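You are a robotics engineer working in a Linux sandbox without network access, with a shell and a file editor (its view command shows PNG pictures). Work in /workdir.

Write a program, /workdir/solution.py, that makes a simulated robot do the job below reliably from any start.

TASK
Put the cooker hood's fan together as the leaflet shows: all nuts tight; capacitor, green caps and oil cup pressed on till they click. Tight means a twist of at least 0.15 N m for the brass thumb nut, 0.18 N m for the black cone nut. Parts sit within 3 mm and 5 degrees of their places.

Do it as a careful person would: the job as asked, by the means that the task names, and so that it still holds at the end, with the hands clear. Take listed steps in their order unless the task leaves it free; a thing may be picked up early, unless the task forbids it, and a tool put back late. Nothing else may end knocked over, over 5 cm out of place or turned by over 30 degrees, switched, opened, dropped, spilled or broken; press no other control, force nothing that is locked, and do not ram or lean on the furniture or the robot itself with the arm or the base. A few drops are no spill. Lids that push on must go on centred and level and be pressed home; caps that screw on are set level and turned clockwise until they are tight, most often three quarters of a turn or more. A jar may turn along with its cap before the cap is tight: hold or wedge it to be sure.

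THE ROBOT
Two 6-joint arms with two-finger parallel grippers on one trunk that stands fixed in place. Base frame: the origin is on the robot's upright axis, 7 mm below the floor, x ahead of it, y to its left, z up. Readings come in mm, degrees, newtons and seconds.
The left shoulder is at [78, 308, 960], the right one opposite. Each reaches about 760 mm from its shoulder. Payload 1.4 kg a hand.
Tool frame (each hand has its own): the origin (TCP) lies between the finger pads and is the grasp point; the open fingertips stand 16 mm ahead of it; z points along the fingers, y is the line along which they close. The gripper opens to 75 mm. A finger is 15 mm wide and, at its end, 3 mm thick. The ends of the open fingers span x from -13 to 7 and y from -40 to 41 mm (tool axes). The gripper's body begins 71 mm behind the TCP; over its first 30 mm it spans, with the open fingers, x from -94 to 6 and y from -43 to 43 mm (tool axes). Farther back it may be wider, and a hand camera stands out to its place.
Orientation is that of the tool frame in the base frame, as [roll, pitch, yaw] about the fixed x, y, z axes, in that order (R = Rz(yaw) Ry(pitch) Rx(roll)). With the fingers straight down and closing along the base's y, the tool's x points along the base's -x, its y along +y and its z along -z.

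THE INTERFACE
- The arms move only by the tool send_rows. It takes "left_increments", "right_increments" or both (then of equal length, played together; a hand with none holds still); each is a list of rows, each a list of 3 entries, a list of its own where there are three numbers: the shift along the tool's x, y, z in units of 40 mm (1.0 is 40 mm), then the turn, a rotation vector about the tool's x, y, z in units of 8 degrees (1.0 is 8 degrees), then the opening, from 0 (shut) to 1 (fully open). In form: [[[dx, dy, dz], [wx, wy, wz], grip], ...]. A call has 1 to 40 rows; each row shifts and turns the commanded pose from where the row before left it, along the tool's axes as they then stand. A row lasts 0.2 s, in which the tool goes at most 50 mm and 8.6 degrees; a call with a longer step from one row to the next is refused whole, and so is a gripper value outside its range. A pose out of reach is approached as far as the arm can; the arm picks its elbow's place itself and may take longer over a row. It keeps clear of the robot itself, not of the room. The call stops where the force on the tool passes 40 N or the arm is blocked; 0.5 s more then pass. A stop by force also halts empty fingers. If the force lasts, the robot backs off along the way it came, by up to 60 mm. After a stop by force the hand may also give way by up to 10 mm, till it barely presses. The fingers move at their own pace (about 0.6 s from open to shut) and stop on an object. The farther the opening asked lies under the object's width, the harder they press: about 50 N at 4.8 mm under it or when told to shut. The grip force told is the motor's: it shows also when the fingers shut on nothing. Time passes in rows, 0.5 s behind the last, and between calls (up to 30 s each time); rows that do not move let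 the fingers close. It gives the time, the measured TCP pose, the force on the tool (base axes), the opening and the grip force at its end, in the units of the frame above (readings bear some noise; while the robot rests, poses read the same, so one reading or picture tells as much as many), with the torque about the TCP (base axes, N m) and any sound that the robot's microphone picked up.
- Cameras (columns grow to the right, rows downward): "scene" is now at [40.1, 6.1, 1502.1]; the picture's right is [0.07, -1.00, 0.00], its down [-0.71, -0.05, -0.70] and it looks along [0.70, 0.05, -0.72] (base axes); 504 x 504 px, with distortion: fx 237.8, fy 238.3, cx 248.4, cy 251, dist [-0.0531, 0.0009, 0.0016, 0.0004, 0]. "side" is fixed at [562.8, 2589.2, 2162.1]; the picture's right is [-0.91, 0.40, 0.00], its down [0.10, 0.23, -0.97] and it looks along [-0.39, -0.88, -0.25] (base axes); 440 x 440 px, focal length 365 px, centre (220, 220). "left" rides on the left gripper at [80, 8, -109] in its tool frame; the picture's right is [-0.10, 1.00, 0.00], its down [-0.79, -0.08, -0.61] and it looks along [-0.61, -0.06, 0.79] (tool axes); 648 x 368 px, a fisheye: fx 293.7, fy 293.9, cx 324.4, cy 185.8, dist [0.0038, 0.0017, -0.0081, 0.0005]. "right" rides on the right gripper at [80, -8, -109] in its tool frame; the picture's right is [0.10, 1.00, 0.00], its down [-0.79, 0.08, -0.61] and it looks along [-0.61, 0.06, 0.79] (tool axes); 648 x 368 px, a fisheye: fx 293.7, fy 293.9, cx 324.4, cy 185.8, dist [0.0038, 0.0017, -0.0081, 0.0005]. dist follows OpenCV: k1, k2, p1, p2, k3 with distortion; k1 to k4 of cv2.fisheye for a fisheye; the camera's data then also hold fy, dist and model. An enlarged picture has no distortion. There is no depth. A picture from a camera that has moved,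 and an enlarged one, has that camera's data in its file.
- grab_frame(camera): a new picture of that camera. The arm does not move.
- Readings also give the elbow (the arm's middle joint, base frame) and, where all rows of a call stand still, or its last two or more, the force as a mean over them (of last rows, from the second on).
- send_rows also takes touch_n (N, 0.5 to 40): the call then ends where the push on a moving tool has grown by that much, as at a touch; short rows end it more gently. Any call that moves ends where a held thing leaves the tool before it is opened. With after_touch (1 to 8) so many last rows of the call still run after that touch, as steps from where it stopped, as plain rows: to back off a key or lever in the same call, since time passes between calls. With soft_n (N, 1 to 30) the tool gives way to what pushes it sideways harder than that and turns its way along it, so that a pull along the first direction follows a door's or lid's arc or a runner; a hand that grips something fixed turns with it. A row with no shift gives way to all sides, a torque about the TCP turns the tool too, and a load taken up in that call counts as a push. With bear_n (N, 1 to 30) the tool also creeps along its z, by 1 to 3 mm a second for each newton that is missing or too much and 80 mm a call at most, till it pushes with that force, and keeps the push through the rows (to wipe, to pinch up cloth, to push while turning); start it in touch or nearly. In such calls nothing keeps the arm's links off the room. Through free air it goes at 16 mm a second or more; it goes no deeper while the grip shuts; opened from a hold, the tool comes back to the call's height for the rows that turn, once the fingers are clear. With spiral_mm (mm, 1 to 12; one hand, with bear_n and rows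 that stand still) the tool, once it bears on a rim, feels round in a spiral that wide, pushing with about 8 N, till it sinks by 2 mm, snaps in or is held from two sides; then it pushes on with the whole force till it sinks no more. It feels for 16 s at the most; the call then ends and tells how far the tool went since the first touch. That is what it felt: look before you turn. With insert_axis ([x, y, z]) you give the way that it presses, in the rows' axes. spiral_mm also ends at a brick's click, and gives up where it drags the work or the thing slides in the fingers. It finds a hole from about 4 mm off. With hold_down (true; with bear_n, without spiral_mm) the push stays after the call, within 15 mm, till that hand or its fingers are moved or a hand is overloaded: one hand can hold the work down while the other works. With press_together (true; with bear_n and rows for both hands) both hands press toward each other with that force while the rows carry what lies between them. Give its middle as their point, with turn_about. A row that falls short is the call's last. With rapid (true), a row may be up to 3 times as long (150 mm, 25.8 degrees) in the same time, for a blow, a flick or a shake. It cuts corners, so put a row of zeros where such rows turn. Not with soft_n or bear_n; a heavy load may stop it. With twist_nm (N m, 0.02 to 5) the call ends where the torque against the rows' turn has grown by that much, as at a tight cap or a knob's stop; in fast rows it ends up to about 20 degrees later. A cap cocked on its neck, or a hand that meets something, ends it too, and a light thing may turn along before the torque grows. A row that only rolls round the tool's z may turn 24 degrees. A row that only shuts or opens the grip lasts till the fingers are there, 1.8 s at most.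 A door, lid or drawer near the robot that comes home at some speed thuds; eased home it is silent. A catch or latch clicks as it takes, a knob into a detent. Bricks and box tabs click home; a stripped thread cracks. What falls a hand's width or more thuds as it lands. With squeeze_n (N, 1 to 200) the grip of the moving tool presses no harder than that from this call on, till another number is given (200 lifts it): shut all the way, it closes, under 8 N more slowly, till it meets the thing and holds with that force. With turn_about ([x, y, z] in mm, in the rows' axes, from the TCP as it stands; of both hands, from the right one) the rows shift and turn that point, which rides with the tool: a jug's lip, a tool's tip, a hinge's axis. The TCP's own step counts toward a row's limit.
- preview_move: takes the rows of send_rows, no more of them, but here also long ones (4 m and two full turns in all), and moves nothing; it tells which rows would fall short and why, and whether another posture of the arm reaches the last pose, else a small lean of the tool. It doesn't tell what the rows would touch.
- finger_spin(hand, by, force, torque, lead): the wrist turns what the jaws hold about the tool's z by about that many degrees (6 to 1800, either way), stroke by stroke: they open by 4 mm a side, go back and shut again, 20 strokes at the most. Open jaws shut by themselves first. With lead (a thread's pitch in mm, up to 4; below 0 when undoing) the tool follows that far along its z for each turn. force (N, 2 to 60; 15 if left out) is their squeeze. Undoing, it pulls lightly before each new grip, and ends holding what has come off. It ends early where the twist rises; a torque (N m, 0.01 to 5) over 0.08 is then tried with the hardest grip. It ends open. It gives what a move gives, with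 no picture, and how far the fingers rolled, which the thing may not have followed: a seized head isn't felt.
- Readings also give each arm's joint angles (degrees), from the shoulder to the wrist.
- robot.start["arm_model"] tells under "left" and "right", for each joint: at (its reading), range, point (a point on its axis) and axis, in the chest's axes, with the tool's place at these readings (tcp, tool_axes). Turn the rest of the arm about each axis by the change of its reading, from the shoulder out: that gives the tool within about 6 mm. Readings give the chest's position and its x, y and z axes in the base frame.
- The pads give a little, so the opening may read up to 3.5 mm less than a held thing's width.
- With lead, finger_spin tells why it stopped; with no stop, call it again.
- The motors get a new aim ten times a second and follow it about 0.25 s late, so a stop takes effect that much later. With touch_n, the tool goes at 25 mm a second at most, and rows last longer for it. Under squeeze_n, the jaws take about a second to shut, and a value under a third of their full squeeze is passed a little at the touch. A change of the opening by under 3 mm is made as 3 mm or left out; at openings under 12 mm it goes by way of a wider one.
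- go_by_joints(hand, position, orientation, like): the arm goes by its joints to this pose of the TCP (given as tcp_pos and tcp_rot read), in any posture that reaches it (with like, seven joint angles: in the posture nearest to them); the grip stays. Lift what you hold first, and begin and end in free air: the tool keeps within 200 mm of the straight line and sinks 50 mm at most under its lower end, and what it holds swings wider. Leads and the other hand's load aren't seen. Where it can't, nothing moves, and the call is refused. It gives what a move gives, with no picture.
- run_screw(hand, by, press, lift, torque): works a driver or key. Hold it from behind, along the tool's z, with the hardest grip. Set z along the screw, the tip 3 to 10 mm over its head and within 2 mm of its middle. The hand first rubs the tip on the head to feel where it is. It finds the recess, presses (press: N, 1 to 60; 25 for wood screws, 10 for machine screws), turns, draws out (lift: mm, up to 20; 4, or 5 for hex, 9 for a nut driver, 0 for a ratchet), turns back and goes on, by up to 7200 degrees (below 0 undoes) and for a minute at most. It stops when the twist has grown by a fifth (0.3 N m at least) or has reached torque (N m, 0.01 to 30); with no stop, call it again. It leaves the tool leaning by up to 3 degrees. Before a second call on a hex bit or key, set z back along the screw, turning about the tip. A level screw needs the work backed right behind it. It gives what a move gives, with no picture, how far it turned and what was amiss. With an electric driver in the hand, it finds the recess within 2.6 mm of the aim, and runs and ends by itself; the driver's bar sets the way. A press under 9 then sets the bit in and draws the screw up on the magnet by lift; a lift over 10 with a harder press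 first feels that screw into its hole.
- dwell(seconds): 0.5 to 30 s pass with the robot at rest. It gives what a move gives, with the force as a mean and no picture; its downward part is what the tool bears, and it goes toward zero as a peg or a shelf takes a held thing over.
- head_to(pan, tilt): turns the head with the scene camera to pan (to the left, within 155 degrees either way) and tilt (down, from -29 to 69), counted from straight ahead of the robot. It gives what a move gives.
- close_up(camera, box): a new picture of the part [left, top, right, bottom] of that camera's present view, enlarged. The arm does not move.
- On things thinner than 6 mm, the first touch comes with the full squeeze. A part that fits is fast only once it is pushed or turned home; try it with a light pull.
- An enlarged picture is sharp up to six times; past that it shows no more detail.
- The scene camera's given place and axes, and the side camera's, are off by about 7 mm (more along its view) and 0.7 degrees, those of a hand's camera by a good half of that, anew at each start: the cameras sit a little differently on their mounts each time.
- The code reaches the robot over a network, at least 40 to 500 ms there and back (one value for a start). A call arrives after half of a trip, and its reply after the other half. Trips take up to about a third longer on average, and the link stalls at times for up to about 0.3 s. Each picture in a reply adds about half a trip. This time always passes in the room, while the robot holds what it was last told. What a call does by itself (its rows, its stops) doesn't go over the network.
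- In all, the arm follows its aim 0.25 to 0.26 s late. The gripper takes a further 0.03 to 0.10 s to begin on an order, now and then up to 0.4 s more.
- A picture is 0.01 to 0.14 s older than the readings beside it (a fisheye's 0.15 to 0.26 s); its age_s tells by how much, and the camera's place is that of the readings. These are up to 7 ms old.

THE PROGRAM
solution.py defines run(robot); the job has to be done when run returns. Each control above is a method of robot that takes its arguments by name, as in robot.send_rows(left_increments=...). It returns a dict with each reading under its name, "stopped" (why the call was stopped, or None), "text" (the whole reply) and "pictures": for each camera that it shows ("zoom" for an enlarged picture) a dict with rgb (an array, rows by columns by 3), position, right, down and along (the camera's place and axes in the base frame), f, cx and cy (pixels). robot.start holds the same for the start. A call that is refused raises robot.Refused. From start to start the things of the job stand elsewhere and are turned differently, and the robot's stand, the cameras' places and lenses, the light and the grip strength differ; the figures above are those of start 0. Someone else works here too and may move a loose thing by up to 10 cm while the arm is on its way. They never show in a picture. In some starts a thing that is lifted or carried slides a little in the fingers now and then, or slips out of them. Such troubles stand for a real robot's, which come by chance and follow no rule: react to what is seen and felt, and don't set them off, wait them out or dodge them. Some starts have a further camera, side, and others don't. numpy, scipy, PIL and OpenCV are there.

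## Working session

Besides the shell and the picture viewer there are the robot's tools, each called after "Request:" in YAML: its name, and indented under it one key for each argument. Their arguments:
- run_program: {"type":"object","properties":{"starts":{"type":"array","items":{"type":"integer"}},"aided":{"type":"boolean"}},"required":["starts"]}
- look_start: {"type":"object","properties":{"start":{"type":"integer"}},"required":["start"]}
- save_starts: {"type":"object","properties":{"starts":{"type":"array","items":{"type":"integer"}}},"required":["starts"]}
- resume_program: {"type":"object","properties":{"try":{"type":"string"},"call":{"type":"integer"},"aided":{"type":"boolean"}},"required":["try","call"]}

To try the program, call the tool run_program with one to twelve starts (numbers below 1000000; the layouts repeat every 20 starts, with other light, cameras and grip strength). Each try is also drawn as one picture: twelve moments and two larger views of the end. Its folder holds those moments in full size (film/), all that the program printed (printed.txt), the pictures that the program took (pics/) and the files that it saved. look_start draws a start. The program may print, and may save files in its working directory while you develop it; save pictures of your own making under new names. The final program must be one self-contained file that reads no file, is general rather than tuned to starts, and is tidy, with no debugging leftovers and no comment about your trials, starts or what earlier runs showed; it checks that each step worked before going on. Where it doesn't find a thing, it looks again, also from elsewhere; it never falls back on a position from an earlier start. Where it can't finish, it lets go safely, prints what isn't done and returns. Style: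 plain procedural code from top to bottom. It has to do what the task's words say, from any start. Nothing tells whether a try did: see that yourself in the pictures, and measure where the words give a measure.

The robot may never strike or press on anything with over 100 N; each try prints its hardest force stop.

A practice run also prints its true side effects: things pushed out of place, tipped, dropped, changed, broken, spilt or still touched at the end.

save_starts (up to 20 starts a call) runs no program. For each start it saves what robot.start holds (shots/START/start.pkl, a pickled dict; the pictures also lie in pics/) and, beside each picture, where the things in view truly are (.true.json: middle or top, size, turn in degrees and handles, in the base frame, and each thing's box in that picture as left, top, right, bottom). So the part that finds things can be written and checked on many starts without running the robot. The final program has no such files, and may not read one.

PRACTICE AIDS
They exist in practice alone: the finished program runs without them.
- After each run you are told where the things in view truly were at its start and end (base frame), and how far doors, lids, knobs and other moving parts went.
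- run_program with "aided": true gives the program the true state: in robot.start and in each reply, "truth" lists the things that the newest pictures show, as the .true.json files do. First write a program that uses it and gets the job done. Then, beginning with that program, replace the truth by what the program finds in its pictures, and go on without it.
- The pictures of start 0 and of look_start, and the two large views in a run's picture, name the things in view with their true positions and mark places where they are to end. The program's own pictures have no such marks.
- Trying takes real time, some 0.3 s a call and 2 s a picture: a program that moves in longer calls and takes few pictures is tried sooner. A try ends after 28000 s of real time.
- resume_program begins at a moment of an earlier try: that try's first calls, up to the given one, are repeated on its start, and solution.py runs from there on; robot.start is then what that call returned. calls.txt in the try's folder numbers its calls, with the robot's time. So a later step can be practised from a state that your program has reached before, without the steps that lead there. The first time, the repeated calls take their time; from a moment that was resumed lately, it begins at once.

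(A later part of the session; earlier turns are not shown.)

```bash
    near = np.linalg.norm(np.cross(shape['centre'] - points, rays), axis=1) < shape['size']
    p, d, far = points[near], rays[near], far[near]
    level = shape['cones'][:, 3] == shape['cones'][:, 5]
    with np.errstate(all='ignore'):
        x, y, r0, z0, r1, _ = shape['cones'][level].T
        t = (z0 - p[:, 2:]) / d[:, 2:]
        r = np.hypot(p[:, :1] + t * d[:, :1] - x, p[:, 1:2] + t * d[:, 1:2] - y)
        hit = ((t > 0.6) & (t < far) & ((r - r0) * (r - r1) < 0)).any(axis=1)
        x, y, r0, z0, r1, z1 = shape['cones'][~level].T
        slope = (r1 - r0) / (z1 - z0)
        x, y, r = p[:, :1] - x, p[:, 1:2] - y, r0 + slope * (p[:, 2:] - z0) - 0.02
        a = d[:, :1] ** 2 + d[:, 1:2] ** 2 - (slope * d[:, 2:]) ** 2
        b = x * d[:, :1] + y * d[:, 1:2] - r * slope * d[:, 2:]
        root = np.sqrt(b * b - a * (x * x + y * y - r * r))
        for t in ((root - b) / a, (-root - b) / a):
            z = p[:, 2:] + t * d[:, 2:]
            hit |= ((t > 0.6) & (t < far) & ((z - z0) * (z - z1) < 0)).any(axis=1)
        for low, high, turn in shape['blocks']:
            t0, t1 = (low + 0.02 - p @ turn) / (d @ turn), (high - 0.02 - p @ turn) / (d @ turn)
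            enter, leave = np.minimum(t0, t1).max(axis=1), np.maximum(t0, t1).min(axis=1)
            hit |= (leave > enter) & (leave > 0.6) & (enter < far[:, 0])
    near[near] = hit
    return near


def edges_of(shape, frame, eye):
    """Points and tangents of a solid's creases and of its silhouette from the eye."""
    eye = apply(np.linalg.inv(frame), eye)
    x, y, radius, z, slope, rise = shape['walls'].T
    cosine = (radius + slope * (eye[2] - z)) / (np.hypot(eye[0] - x, eye[1] - y) + 1e-6)
    points, tangents = [shape['creases']], [shape['tangents']]
    for side in (1, -1):
        angle = np.arctan2(eye[1] - y, eye[0] - x) + side * np.arccos(np.clip(cosine, -1, 1))
        c, s, real = np.cos(angle), np.sin(angle), np.abs(cosine) < 1
        points.append(np.c_[x + radius * c, y + radius * s, z][real])
        tangents.append(np.c_[slope * c * rise, slope * s * rise, rise][real])
    return apply(frame, np.vstack(points)), np.vstack(tangents) @ frame[:3, :3].T


def outline(view, model, frame, blockers=()):
    """The visible edges of a model (shapes with their poses in it): points, pixels, normals, lengths."""
    eye = view['camera'][:3, 3]
    solids = [(shape, frame @ seat) for shape, seat in model]
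    points, tangents = map(np.vstack, zip(*[edges_of(shape, at, eye) for shape, at in solids]))
    shown = np.flatnonzero(is_free(view, project(view, points)))
    for shape, at in list(blockers) + solids[::-1]:
        shown = shown[~hidden_by(shape, at, points[shown], eye)]
    points, pixels = points[shown], project(view, points[shown])
    along = project(view, points + 0.01 * tangents[shown]) - pixels
    lengths = np.linalg.norm(along, axis=1) + 1e-9
    return points, pixels, along[:, ::-1] * (1, -1) / lengths[:, None], 100 * lengths


def edges_across(view, pixels, normals, reach):
    """Offsets and strengths of the picture's edges along each normal."""
    steps = np.arange(-reach - 1, reach + 2)
    where = (pixels[:, None] + steps[:, None] * normals[:, None]).astype(np.float32)
    gx, gy = [cv2.remap(gradient, where, None, cv2.INTER_LINEAR) for gradient in gradients(view)]
    power = np.square(gx * normals[:, None, :1] + gy * normals[:, None, 1:]).sum(axis=2)
    strength = power / (power + 4) * (power / ((gx * gx + gy * gy).sum(axis=2) + 1e-6)) ** 4
    size = np.sqrt(power)
    a, b, c = size[:, :-2], size[:, 1:-1], size[:, 2:]
    offsets = steps[1:-1] + np.clip(0.5 * (a - c) / np.minimum(a - 2 * b + c, -1e-6), -0.5, 0.5)
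    return offsets, np.where((b >= a) & (b > c), strength[:, 1:-1], 0)


def pixel_rates(view, points):
    """How each point's pixel moves with the point."""
    axes = view['camera'][:3, :3].T
    seen = apply(invert(view['camera']), points)[..., None]
    return (axes[:2] - seen[..., :2, :] / seen[..., 2:, :] * axes[2]) * view['focal'] / seen[..., 2:, :]


def align(view, model, frame, doubt, blockers=()):
    """Slides the model's outline over the picture to where it matches best."""
    points, pixels, normals, lengths = outline(view, model, frame, blockers)
    if len(points) < 10:
        return frame, 0.0
    rates = pixel_rates(view, points.mean(axis=0))
    scatter = rates @ doubt[:3, :3] @ rates.T + 4 * np.eye(2)
    reach = min(45, 1 + int(0.6 * math.sqrt(scatter.diagonal().max())))
    maps = [np.pad(strength, reach + 1) for strength in edge_maps(view)]
    votes = np.zeros((2 * reach + 1, 2 * reach + 1), np.float32)
    bins = np.round(np.arctan2(normals[:, 1], normals[:, 0]) * 8 / math.pi).astype(int) % 8
    for (x, y), direction in zip((np.round(pixels / 4).astype(int) + 1).tolist(), bins.tolist()):
        votes += maps[direction][y:y + 2 * reach + 1, x:x + 2 * reach + 1]
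    shifts = 4.0 * (np.indices(votes.shape)[::-1].reshape(2, -1).T - reach)
    scores = votes.ravel() / len(points) - 0.008 * (shifts @ np.linalg.inv(scatter) * shifts).sum(axis=1)
    best = shifts[scores.argmax()]
    return shifted(frame, doubt[:3, :3] @ rates.T @ np.linalg.solve(scatter, best)), scores.max()


def fit(view, model, expected, doubt, blockers=(), start=None, widths=(4, 2.5, 1.5, 1.0)):
    """Fits a model's pose to the picture's edges, given the expected pose and its covariance.

    The result's score is the share of the model's edges that the picture shows.
    """
    frame = align(view, model, expected, doubt, blockers)[0] if start is None else start
    middle = pose(np.eye(3), model[0][0]['centre'])
    trust = np.linalg.inv(doubt)
    for width in widths:
        points, pixels, normals, lengths = outline(view, model, frame, blockers)
        if len(points) < 10:
            return {'pose': expected, 'doubt': doubt, 'score': 0.0, 'support': 0.0}
        local = apply(invert(frame), points)
        offsets, strengths = edges_across(view, pixels, normals, int(3 * width) + 1)
        lengths = np.minimum(lengths, 15)
        for _ in range(4):
            points, pivot = apply(frame, local), (frame @ middle)[:3, 3]
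            misses = offsets - ((project(view, points) - pixels) * normals).sum(axis=1, keepdims=True)
            odds = strengths * np.exp(-0.5 * np.square(misses / width))
            total = odds.sum(axis=1)
            weights = total / (total + 0.25) * lengths / max(15, lengths.sum() / 80) / width
            slopes = np.einsum('ni,nij->nj', normals, pixel_rates(view, points))
            slopes = np.c_[slopes, np.radians(np.cross(points - pivot, slopes))]
            firmness = slopes.T @ (slopes * weights[:, None]) + trust
            pull = slopes.T @ (weights * (odds * misses).sum(axis=1) / (total + 1e-9))
            step = np.linalg.solve(firmness, pull + trust @ difference(expected @ middle, frame @ middle))
            frame = shifted(turned_about(frame, pivot, rotation_of(step[3:])), step[:3])
    found = (strengths * np.exp(-0.5 * np.square(misses / 1.5))).max(axis=1)
    return {'pose': frame, 'doubt': np.linalg.inv(firmness), 'score': found @ lengths / lengths.sum(),
            'support': (found - 0.25) @ lengths}


def model_of(kind):
    return [(SHAPES[kind], np.eye(4))]


def blockers_for(hand, *but):
    """The solids that may stand between this hand's camera and what it looks at."""
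    solids = [(SHAPES[thing['kind']], pose_of(thing)) for thing in things(*but)]
    load = load_of(hand)
    return solids + ([(load[0], tool_now(hand) @ load[1])] if load else [])


def viewpoints(hand, point, nearest, farthest, count, askew=10):
    """Random postures from which the hand's camera has a point in its open field."""
    random = WORLD['random']
    back = invert(camera_mount(hand, ARM[hand]['calibration']))
    bearing = heading(point - shoulder(hand))
    found = []
    for _ in range(60 * count):
        gaze = (rot_z(bearing + random.uniform(-60, 60)) @ rot_y(180 - random.uniform(12, 62))
                @ rot_z(90 + random.uniform(-2, 2) * askew))
        axes = gaze @ rot_x(-random.uniform(4, 20)) @ rot_y(random.uniform(-askew, askew))
        q = joints_for(hand, pose(axes, point - gaze[:, 2] * random.uniform(nearest, farthest)) @ back, 3)
        if q is not None:
            found.append(q)
        if len(found) == count:
            break
    return found
def show(view, label, *items):  #DEV
    image = view['rgb'][..., ::-1].copy()  #DEV
    for model, frame, *rest in items:  #DEV
        for u in outline(view, model, frame, *rest)[1]: cv2.circle(image, tuple(np.round(u * 8).astype(int)), 10, (255, 0, 255), -1, cv2.LINE_AA, 3)  #DEV
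    image = image[::-1, ::-1].copy()  #DEV
    for colour, thick in (((0, 0, 0), 6), ((255, 255, 255), 2)): cv2.putText(image, '%d %s' % (view['n'], label), (8, 634), 0, 1.1, colour, thick)  #DEV
    if DEV['save']: cv2.imwrite('v%03d.jpg' % view['n'], image)  #DEV
    return image  #DEV
EOF
python3 - <<'EOF'
s=open('/workdir/src/m1_geometry.py').read()
a=s.index('# A calibration has five rows');b=s.index('def shoulder(hand)')
s=s[:a]+'''# A calibration has four rows: the joints' zeros, their sag under the arm's weight,
# the error of the camera's mount and the error of the shoulder's place.
CALIBRATION_GUESS = np.array([[0, 0.4, 0.3, -1.4, 0, 0], [0, 0.3, 0, 0.3, -0.43, 0], [0] * 6, [0, 0, 0, 0, -1, 0]])
CALIBRATION_SIGMA = np.array([[1.2, 1.2, 1.2, 2.5, 2.5, 2.5], [0.3] * 6,
                              [3, 3, 10, 0.3, 0.3, 0.3], [6, 6, 6, 0.8, 0.8, 0.8]])


'''+s[b:]
s=s.replace("error = calibration[4]","error = calibration[3]").replace("offset_pose(calibration[3])","offset_pose(calibration[2])")
s=s.replace("def true_tool(hand, calibration, q, strain=0.0):","def true_tool(hand, calibration, q):").replace("calibration[1] * strain + calibration[2] * weight_on(q)","calibration[1] * weight_on(q)")
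s=s.replace("""    arm = ARM[hand]
    return true_tool(hand, arm['calibration'], arm['q'], arm['strain'])""","    return tool_at(hand, ARM[hand]['q'])")
s=s.replace("def joints_for(hand, frame):","def joints_for(hand, frame, room=0.0):").replace("q = q - calibration[2] * weight_on(q)","q = q - calibration[1] * weight_on(q)").replace("room_in_joints(q) >= 0","room_in_joints(q) >= room")
s=s.replace("JOINT_LOW = np.array([-100.0, -60, 22, -85, 8, -113])","JOINT_LOW = np.array([-100.0, -60, 24, -83, 10, -112])").replace("np.array([100.0, 112, 160, 85.5, 172, 113])","np.array([100.0, 110, 160, 83.5, 170, 112])")
open('/workdir/src/m1_geometry.py','w').write(s)
EOF
cat > src/m6_calibrate.py <<'EOF'
# -------------------------------------------- finding the plate, calibrating

GRID_STEP = 2.0
GRID = np.stack(np.meshgrid(np.arange(80, 900, GRID_STEP), np.arange(-760, 900, GRID_STEP), indexing='ij'), axis=-1)


def from_above(view, height):
    """The picture laid out on a level plane, and where it covers that plane."""
    pixels = project(view, np.dstack([GRID, np.full(GRID.shape[:2], height)])).astype(np.float32)
    image = cv2.remap(cv2.GaussianBlur(view['rgb'], (0, 0), 1.0), pixels, None, cv2.INTER_LINEAR)
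    return image.astype(np.float32), cv2.remap(view['free'], pixels, None, cv2.INTER_NEAREST) > 0


def warmth(image):
    return (image[..., 0] - image[..., 2]) / (image.sum(axis=-1) + 15)


def disc(radius):
    return cv2.getStructuringElement(cv2.MORPH_ELLIPSE, (2 * radius + 1, 2 * radius + 1))


def spot_plate(view):
    """Tries the plate's shape on each grey square of the picture."""
    eye = view['camera'][:3, 3]
    height = shoulder(view['hand'])[2] - 210
    image, covered = from_above(view, height)
    grey = cv2.morphologyEx((covered & (warmth(image) < 0.11)).astype(np.uint8), cv2.MORPH_CLOSE, disc(3))
    grey = cv2.morphologyEx(grey, cv2.MORPH_OPEN, disc(10))
    model, doubt, guesses = model_of('plate'), spread(15, 15, 15, 5, 5, 5), []
    for contour in cv2.findContours(grey, cv2.RETR_EXTERNAL, cv2.CHAIN_APPROX_SIMPLE)[0]:
        (column, row), sides, angle = cv2.minAreaRect(contour)
        if not 150 < GRID_STEP * min(sides) <= GRID_STEP * max(sides) < 330:
            continue
        middle = np.r_[GRID[0, 0] + GRID_STEP * np.array([row, column]), height]
        for yaw, skew, scale in itertools.product((0, 90, 180, 270), (-3, 0, 3), (0.9, 0.95, 1, 1.05, 1.1)):
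            guess = pose(rot_z(yaw + skew - angle), eye + (middle - eye) * scale - PLATE_SLAB[2] * UP)
            guesses.append(align(view, model, guess, doubt))
    guesses.sort(key=lambda guess: -guess[1])
    fits = [fit(view, model, guess, doubt, start=guess, widths=(10, 7, 5, 4, 3, 2, 1.4, 1)) for guess, _ in guesses[:6]]
    return max(fits, key=lambda found: found['score'], default={'score': 0.0})


def sight_plate(view, sway):
    """Fits the plate freely, from a camera whose roll is unsure by sway degrees."""
    model, expected, camera = model_of('plate'), WORLD['plate']['pose'], view['camera']
    doubt = spread(*[6 * sway] * 3, 4, 4, 4)
    guesses = [align(view, model, shifted(turned_about(expected, camera[:3, 3], rotation_of(camera[:3, 2] * roll)),
                                          camera[:3, 2] * depth), doubt)
               for roll in np.arange(1 - sway, sway, 2) for depth in np.arange(2 - sway, sway, 3) * 4]
    guesses.sort(key=lambda guess: -guess[1])
    fits = [fit(view, model, guess, spread(20, 20, 20, 5, 5, 5), start=guess, widths=(8, 5, 3.5, 2.5, 1.5, 1))
            for guess, _ in guesses[:3]]
    return max(fits, key=lambda found: found['score'])


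def adjust_calibration(sights):
    """Solves for both arms' errors and the plate's place from all sights of the plate."""
    hands = list(SIDE)
    plate, middle = WORLD['plate']['pose'], pose(np.eye(3), SHAPES['plate']['centre'])
    values = np.r_[np.ravel([ARM[hand]['calibration'] for hand in hands]), plate[:3, 3], heading(plate[:3, 0])]
    guess = np.r_[np.ravel([CALIBRATION_GUESS] * 2), values[48:]]
    trust = np.diag(1 / np.square(np.r_[np.ravel([CALIBRATION_SIGMA] * 2), [500] * 4]))

    def miss(values, hand, q, seen):
        calibration = values[:48].reshape(2, 4, 6)[hands.index(hand)]
        camera = true_tool(hand, calibration, q) @ camera_mount(hand, calibration)
        error = difference(camera @ seen @ middle, pose(rot_z(values[51]), values[48:51]) @ middle)
        return error / (0.4, 0.4, 0.4, 0.09, 0.09, 0.09)

    for turn in range(4):
        firmness, pull = trust.copy(), trust @ (guess - values)
        for sight in sights:
            error = miss(values, *sight)
            used = np.r_[24 * hands.index(sight[0]) + np.arange(24), 48:52]
            slopes = np.zeros((6, 52))
            slopes[:, used] = np.array([miss(values + step, *sight) - error for step in 0.05 * np.eye(52)[used]]).T * 20
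            weight = 1 / (1 + error @ error / 30) if turn > 1 else 1
            firmness += weight * slopes.T @ slopes
            pull -= weight * slopes.T @ error
        values = values + np.linalg.solve(firmness, pull)
    DEV['cal'] = np.array([length(miss(values, *sight)) for sight in sights]), np.sqrt(np.linalg.inv(firmness).diagonal())[[12, 13, 14, 36, 37, 38]]  #DEV
    for hand, calibration in zip(hands, values[:48].reshape(2, 4, 6)):
        ARM[hand]['calibration'] = calibration
    WORLD['plate']['pose'] = pose(rot_z(values[51]), values[48:51])
    WORLD['table'] = values[50]


def swing_to(hand, q):
    """A move high over the table, for when nothing is known of what stands on it."""
    follow(hand, paced(hand, [ARM[hand]['q'], np.array(q, float)], 42))


def first_sight_of_plate():
    for slew, wrist, hand in itertools.product((30, 8, 52, -15), (68, 55, 82), SIDE):
        swing_to(OTHER[hand], HOME)
        swing_to(hand, [slew, -15, 100, wrist, 90, 0])
        view = take_view(hand, FISHEYE_CENTRE, 184)
        found = spot_plate(view)
        note('spot plate', hand, view['n'], found['score'])  #DEV
        if found['score'] > 0.55:
            show(view, 'first', (model_of('plate'), found['pose']))  #DEV
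            WORLD['plate']['pose'] = found['pose']
            return hand, view['q'], invert(view['camera']) @ found['pose']
    raise RuntimeError('the back plate was not found')


def is_lofty(hand, q):
    """Whether the hand stays over the tallest part, short of the leaflet and away from the other hand."""
    corners = apply(tool_at(hand, q), np.vstack([BODY_CORNERS, (0, 0, FINGER_TIP)]))
    return (corners[:, 2].min() > WORLD['table'] + 175 and corners[:, 0].max() < WORLD['plate']['pose'][0, 3] + 60
            and corners[:, 0].min() > 110 and -110 < (SIDE[hand] * corners[:, 1]).min()
            and np.abs(corners[:, 1]).max() < 540)


def calibrate():
    """Looks at the plate from many postures to learn where the hands and cameras really are."""
    sights = [first_sight_of_plate()]
    adjust_calibration(sights)
    for hand in (sights[0][0], OTHER[sights[0][0]]):
        swing_to(OTHER[hand], HOME)
        visited = []
        for _ in range(18):
            known = sum(sight[0] == hand for sight in sights)
            if known == 11:
                break
            options = viewpoints(hand, apply(WORLD['plate']['pose'], 35 * UP), 290, 520, 120, 28 if known > 1 else 5)
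            options.sort(key=lambda q: -min([length((q - old) * (2, 1, 1, 1, 1.3, 0.8)) for old in visited],
                                            default=-abs(q[5]) - abs(q[4] - 90)))
            goal = next((q for q in options if is_lofty(hand, q)
                         and tool_at(hand, (q + ARM[hand]['q']) / 2)[2, 3] > WORLD['table'] + 190), None)
            if goal is None:
                continue
            visited.append(goal)
            swing_to(hand, goal)
            view = photograph(hand, apply(WORLD['plate']['pose'], 45 * UP), 165 if known > 1 else 210)
            found = sight_plate(view, 7 if known == 0 else 5 if known < 4 else 3)
            note('sight', hand, view['n'], found['score'], goal, difference(found['pose'], WORLD['plate']['pose']))  #DEV
            show(view, 'sight %.2f' % found['score'], (model_of('plate'), found['pose']))  #DEV
            if found['score'] > 0.5:
                sights.append((hand, view['q'], invert(view['camera']) @ found['pose']))
                adjust_calibration(sights)
        if known < 6:
            raise RuntimeError('the %s arm could not be calibrated' % hand)
    note('calibrated', *DEV['cal'], '\n', ARM['left']['calibration'].ravel(), '\n', ARM['right']['calibration'].ravel(), WORLD['plate']['pose'][:3, 3])  #DEV
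EOF
sed -i 's/^HOME = np.array(\[25.0,/HOME = np.array([-25.0,/' src/m4_paths.py
cat > src/m9_run.py <<'EOF'
# ---------------------------------------------------------------------- run

def wake(robot):
    """Sets up the records and takes both arms to their resting place."""
    WORLD.clear()
    WORLD.update(robot=robot, plate={'kind': 'plate'}, parts=[], mats=[], walls=np.zeros((0, 3)), clicks=0,
                 random=np.random.default_rng(1))
    for hand in SIDE:
        ARM[hand] = {'calibration': CALIBRATION_GUESS, 'stiction': np.full((2, 6), 0.5), 'opening': 75, 'part': None}
    take_readings(robot.start)
    for hand in SIDE:
        go_by_joints(hand, *ARM[hand]['read'])
        if DEV.get('resume'): continue  #DEV
        swing_to(hand, np.r_[ARM[hand]['q'][0], HOME[1:]])
        swing_to(hand, HOME)
EOF
cat > tools/build.py <<'EOF'
"""build.py [final] [extra files...]: concatenates src/m*.py into solution.py"""
import sys,glob,re
def source(final=False,extra=()):
    s='\n\n'.join(open(f).read() for f in sorted(glob.glob('/workdir/src/m*.py'))+list(extra))
    if final:
        s='\n'.join(l for l in s.split('\n') if not l.rstrip().endswith('#DEV'));s=re.sub(r'\n{4,}','\n\n\n',s).rstrip()+'\n'
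    return s
if __name__=='__main__':
    a=sys.argv[1:];s=source('final' in a,[f for f in a if f!='final']);compile(s,'solution.py','exec');open('/workdir/solution.py','w').write(s);print(s.count('\n'),'lines')
EOF
cat > tmp/x.py <<'EOF'
def save_state(name):
    pickle.dump((ARM,{k:v for k,v in WORLD.items() if k!='robot'},DEV['calls']),open('state_%s.pkl'%name,'wb'))
def run(robot):
    wake(robot);calibrate();note('cpu',time.process_time());save_state('cal')
    plate=WORLD['plate']['pose'][:3,3]
    for hand in ('right','left'):
        swing_to(OTHER[hand],HOME)
        ends=[-SIDE[hand]*heading(p-shoulder(hand)) for p in (plate,plate+(-130,SIDE[hand]*500,0))]
        for row,n in (((-25,112,82),3),((10,75,82),4),((42,38,82),4)):
            for slew in np.linspace(*ends,n):
                swing_to(hand,[slew,*row,90,0]);v=take_view(hand,(324,0),150);note('survey',v['n'])
            ends.reverse()
    save_state('survey')
    if abs(plate[0]-544)<8 and abs(plate[1]-72)<15:
        swing_to('left',HOME);swing_to('right',HOME);ARM['left']['opening']=30
        swing_to('right',joints_for('right',pose(rot_z(50)@ry(-55)@FINGERS_DOWN,[270,-90,1060])))
        for yaw,p in ((-30,0),(60,0),(-120,0),(-30,40)):
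            swing_to('left',joints_for('left',pose(rot_z(yaw)@rot_x(-p)@FINGERS_DOWN,[370,130,930]),-4));v=photograph('right',apply(tool_now('left'),(0,0,-90)),150);note('hand',v['n'],tool_now('left').tolist())
ry=rot_y
EOF
python3 tools/build.py tmp/x.py
```

```text
1082 lines
```

Request:
run_program:
  starts: [0]
  aided: true

```text
start 0: the program ran to its end; ended at 196 s after 99 calls; force stops 0; side effects: none; picture: runs/020_start0/film.png
truly, at the start (base frame, mm): fan back plate middle [544.0, 72.0, 812.0], turned -88.0 degrees; fan motor middle [473.0, -179.0, 794.0], turned -84.0 degrees; rubber mount middle [342.0, 222.0, 753.0], turned -1.0 degrees; rubber mount middle [308.0, 516.0, 753.0], turned 102.0 degrees; rubber mount middle [396.0, 344.0, 763.0], turned 98.0 degrees; white shaft spacer middle [420.0, -320.0, 763.0], turned -28.0 degrees; fan impeller middle [618.0, -148.0, 778.0], turned 107.0 degrees; fan housing middle [526.0, 424.0, 818.0], turned -84.0 degrees; grease guard middle [686.0, -360.0, 778.0], turned -135.0 degrees; brass thumb nut middle [357.0, 481.0, 766.0], turned -172.0 degrees; brass thumb nut middle [444.0, 562.0, 756.0], turned -107.0 degrees; brass thumb nut middle [380.0, 442.0, 766.0], turned 92.0 degrees; black cone nut middle [416.0, -430.0, 767.0], turned -109.0 degrees; green push cap middle [408.0, 195.0, 755.0], turned 5.0 degrees; green push cap middle [638.0, 298.0, 766.0], turned -145.0 degrees; green push cap middle [320.0, 377.0, 756.0], turned 121.0 degrees
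truly, at the end (base frame, mm): fan back plate middle [544.0, 72.0, 812.0], turned -88.0 degrees; fan motor middle [473.0, -179.0, 794.0], turned -84.0 degrees; rubber mount middle [342.0, 222.0, 753.0], turned -1.0 degrees; rubber mount middle [308.0, 516.0, 753.0], turned 102.0 degrees; rubber mount middle [396.0, 344.0, 763.0], turned 98.0 degrees; white shaft spacer middle [420.0, -320.0, 763.0], turned -28.0 degrees; fan impeller middle [618.0, -148.0, 778.0], turned 107.0 degrees; fan housing middle [526.0, 424.0, 818.0], turned -84.0 degrees; grease guard middle [686.0, -360.0, 778.0], turned -135.0 degrees; brass thumb nut middle [357.0, 481.0, 766.0], turned -172.0 degrees; brass thumb nut middle [444.0, 562.0, 756.0], turned -107.0 degrees; brass thumb nut middle [380.0, 442.0, 766.0], turned 92.0 degrees; black cone nut middle [416.0, -430.0, 767.0], turned -109.0 degrees; green push cap middle [408.0, 195.0, 755.0], turned 5.0 degrees; green push cap middle [638.0, 298.0, 766.0], turned -145.0 degrees; green push cap middle [320.0, 377.0, 756.0], turned 121.0 degrees
```

```bash
cd /workdir && d=$(ls -d runs/* | tail -1); echo $d; grep -v survey $d/log.txt | cut -c1-200
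```

```text
runs/020_start0
  16    9 spot plate left 1 0.65
  21   12 sight left 2 0.7 [ 15.7  -25.17 127.68  51.45  86.44   0.35] [-0.26 -5.68  1.64 -1.52  0.92 -0.49]
  25   14 sight left 3 0.77 [ 32.57  56.78  27.07  79.76 102.83 -56.52] [-3.96  1.68  5.25 -0.16  2.11 -0.32]
  30   16 sight left 4 0.78 [ 59.79  20.43  84.29  60.71 123.31  56.22] [-13.57 -17.93 -14.64  -1.3    1.91   0.17]
  35   18 sight left 5 0.74 [-15.89   4.59 105.57  31.66  51.28 -88.05] [10.22 -7.36  6.41 -1.95  1.87 -0.28]
  40   20 sight left 6 0.76 [ 40.79  -3.14 147.93 -24.05 100.83  74.79] [-5.55  1.59  2.79  0.17  1.01  0.07]
  44   22 sight left 7 0.75 [17.89 38.35 55.25 62.84 64.94 64.87] [ 1.11 -3.12 -3.88 -0.6   0.09 -0.16]
  50   24 sight left 8 0.68 [ 21.64  18.45  88.1   59.27  88.77 -91.09] [-1.29  0.03 -1.44  0.25  0.42 -0.06]
  57   26 sight left 9 0.78 [ 31.77  -1.43 111.7   54.43  95.08 100.59] [-0.32  0.41 -1.04  0.05  0.22  0.08]
  62   28 sight left 10 0.78 [  1.7   11.69  92.25  73.06  41.38 -11.78] [-1.03 -1.14  0.11 -0.18  0.29 -0.04]
  66   30 sight left 11 0.72 [ 36.92   6.97  80.27  77.56  81.09 -12.38] [-1.2  -0.22 -0.68  0.17  0.2  -0.15]
  74   33 sight right 12 0.78 [35.07  3.17 89.79 57.3  91.54 -0.01] [  1.66 -20.57  -2.25  -4.08  -1.23   0.18]
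  78   35 sight right 13 0.77 [ 13.17  42.58  56.74  67.73  56.59 -59.71] [-5.36 -1.26 -7.21 -0.47  0.22  0.3 ]
  82   37 sight right 14 0.78 [ 67.14   8.92  92.12  69.62 143.51  27.52] [ 1.66  3.01  0.89  0.23 -0.09  0.2 ]
  87   39 sight right 15 0.61 [  5.14  -9.7  125.62  19.23  58.91 -84.18] [ 2.2   0.51  2.14  2.78 -0.4  -0.59]
  93   41 sight right 16 0.74 [28.71 58.72 28.18 77.75 82.21 48.85] [-3.74 -9.27  2.23 -0.13 -2.11 -0.4 ]
  99   43 sight right 17 0.76 [ 39.4   44.41  43.21  53.97 113.89 -63.34] [ 2.94 -4.61  1.4  -0.68  0.07 -0.64]
 105   45 sight right 18 0.78 [ 49.33   2.45 129.57  -2.71 102.33  78.29] [-1.51 -4.22 -0.25  0.05 -0.02 -0.03]
 110   47 sight right 19 0.78 [ 53.     9.   114.01   7.36 137.59 -27.33] [-0.27  0.47  0.38 -0.02  0.09 -0.2 ]
 116   49 sight right 20 0.79 [41.   12.13 78.9  79.92 85.65 82.17] [-1.03 -0.32 -1.9   0.03  0.24  0.1 ]
 122   51 sight right 21 0.78 [ 28.56  19.86  98.61   8.73  92.22 -73.2 ] [-0.46 -0.37 -0.9  -0.1   0.08 -0.13]
 128   53 sight right 22 0.78 [  7.54  -5.5  119.67  35.03  55.41  28.56] [-0.61 -0.48 -0.39 -0.24 -0.04 -0.06]
 128   53 calibrated [29.93 18.18 20.44  1.52  3.67  1.01  1.55  1.63  0.81  1.29  3.1   2.06  2.52  5.57 35.13 20.26  5.24  1.53  1.16  2.66  1.89  1.98] [0.67 0.52 0.59 0.71 0.48 0.62] 
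 [ 0.15 -0.09  0.35 -3.9   0.85  1.58  0.    0.38  0.48  0.67 -0.42  0.   -0.67  3.38  1.02  0.17 -0.02 -0.02 -2.52  3.3   2.67  0.04 -0.82 -0.07] 
 [-0.82 -0.24  0.77 -2.57 -4.96  1.8   0.    0.64  0.04  0.3  -0.34  0.   -2.17 -1.34 -1.41 -0.2  -0.27 -0.12  2.52 -3.3  -2.67 -0.78 -1.58 -0.37] [553.9   75.93 747.77]
 128   53 cpu 9.03
```

```bash
cd /workdir && ls -la . src tools tmp | head -120 && wc -l src/m*.py
```

```text
.:
total 96
drwxr-xr-x  9 agent agent  4096 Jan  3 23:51 .
drwxr-xr-x 22 root  root   4096 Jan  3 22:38 ..
drwxr-xr-x  2 agent agent  4096 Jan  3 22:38 pics
drwxr-xr-x 36 agent agent  4096 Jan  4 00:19 runs
drwxr-xr-x 22 agent agent  4096 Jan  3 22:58 shots
-rw-r--r--  1 agent agent 50245 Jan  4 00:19 solution.py
drwxr-xr-x  2 agent agent  4096 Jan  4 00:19 src
drwxr-xr-x  3 agent agent  4096 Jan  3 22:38 start0
drwxr-xr-x  2 agent agent  4096 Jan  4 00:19 tmp
drwxr-xr-x  2 agent agent  4096 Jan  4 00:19 tools

src:
total 96
drwxr-xr-x 2 agent agent  4096 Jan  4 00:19 .
drwxr-xr-x 9 agent agent  4096 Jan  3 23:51 ..
-rw-r--r-- 1 agent agent  4874 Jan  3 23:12 base0.py
-rw-r--r-- 1 agent agent  6177 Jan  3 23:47 exp0.py
-rw-r--r-- 1 agent agent  1165 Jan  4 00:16 m0_head.py
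-rw-r--r-- 1 agent agent  6696 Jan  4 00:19 m1_geometry.py
-rw-r--r-- 1 agent agent  5457 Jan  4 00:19 m2_shapes.py
-rw-r--r-- 1 agent agent  7393 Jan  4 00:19 m3_arm.py
-rw-r--r-- 1 agent agent  6350 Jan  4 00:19 m4_paths.py
-rw-r--r-- 1 agent agent 13303 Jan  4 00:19 m5_vision.py
-rw-r--r-- 1 agent agent  7936 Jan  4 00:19 m6_calibrate.py
-rw-r--r-- 1 agent agent   718 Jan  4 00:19 m9_run.py
-rw-r--r-- 1 agent agent  7055 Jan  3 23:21 vis0.py

tmp:
total 1880
drwxr-xr-x 2 agent agent    4096 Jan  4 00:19 .
drwxr-xr-x 9 agent agent    4096 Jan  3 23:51 ..
-rw-r--r-- 1 agent agent  704679 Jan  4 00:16 a.png
-rw-r--r-- 1 agent agent 1136048 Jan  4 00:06 b.png
-rw-r--r-- 1 agent agent    2386 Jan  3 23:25 cal.pkl
-rw-r--r-- 1 agent agent   10200 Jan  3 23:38 o.txt
-rw-r--r-- 1 agent agent   24393 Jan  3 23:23 platefit.pkl
-rw-r--r-- 1 agent agent   22186 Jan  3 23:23 platefit2.pkl
-rw-r--r-- 1 agent agent    1211 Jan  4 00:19 x.py

tools:
total 92
drwxr-xr-x 2 agent agent 4096 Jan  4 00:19 .
drwxr-xr-x 9 agent agent 4096 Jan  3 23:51 ..
-rw-r--r-- 1 agent agent  581 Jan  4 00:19 build.py
-rw-r--r-- 1 agent agent 1820 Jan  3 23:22 bundle.py
-rw-r--r-- 1 agent agent 1595 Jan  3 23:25 calib0.py
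-rw-r--r-- 1 agent agent  242 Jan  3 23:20 data.py
-rw-r--r-- 1 agent agent  103 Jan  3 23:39 mk0.sh
-rw-r--r-- 1 agent agent  628 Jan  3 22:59 mont.py
-rw-r--r-- 1 agent agent 1801 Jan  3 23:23 platefit.py
-rw-r--r-- 1 agent agent  622 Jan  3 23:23 t1.py
-rw-r--r-- 1 agent agent 1513 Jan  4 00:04 t10.py
-rw-r--r-- 1 agent agent  877 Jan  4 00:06 t11.py
-rw-r--r-- 1 agent agent 4235 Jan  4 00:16 t12.py
-rw-r--r-- 1 agent agent 1177 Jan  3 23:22 t2.py
-rw-r--r-- 1 agent agent 1857 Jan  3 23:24 t3.py
-rw-r--r-- 1 agent agent 3970 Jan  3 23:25 t4.py
-rw-r--r-- 1 agent agent 1050 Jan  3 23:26 t5.py
-rw-r--r-- 1 agent agent 2605 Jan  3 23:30 t6.py
-rw-r--r-- 1 agent agent  987 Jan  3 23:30 t7.py
-rw-r--r-- 1 agent agent  717 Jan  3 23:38 t8.py
-rw-r--r-- 1 agent agent  340 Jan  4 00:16 t9.py
-rw-r--r-- 1 agent agent  706 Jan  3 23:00 truths.py
   28 src/m0_head.py
  197 src/m1_geometry.py
   99 src/m2_shapes.py
  167 src/m3_arm.py
  147 src/m4_paths.py
  250 src/m5_vision.py
  144 src/m6_calibrate.py
   15 src/m9_run.py
 1047 total
```

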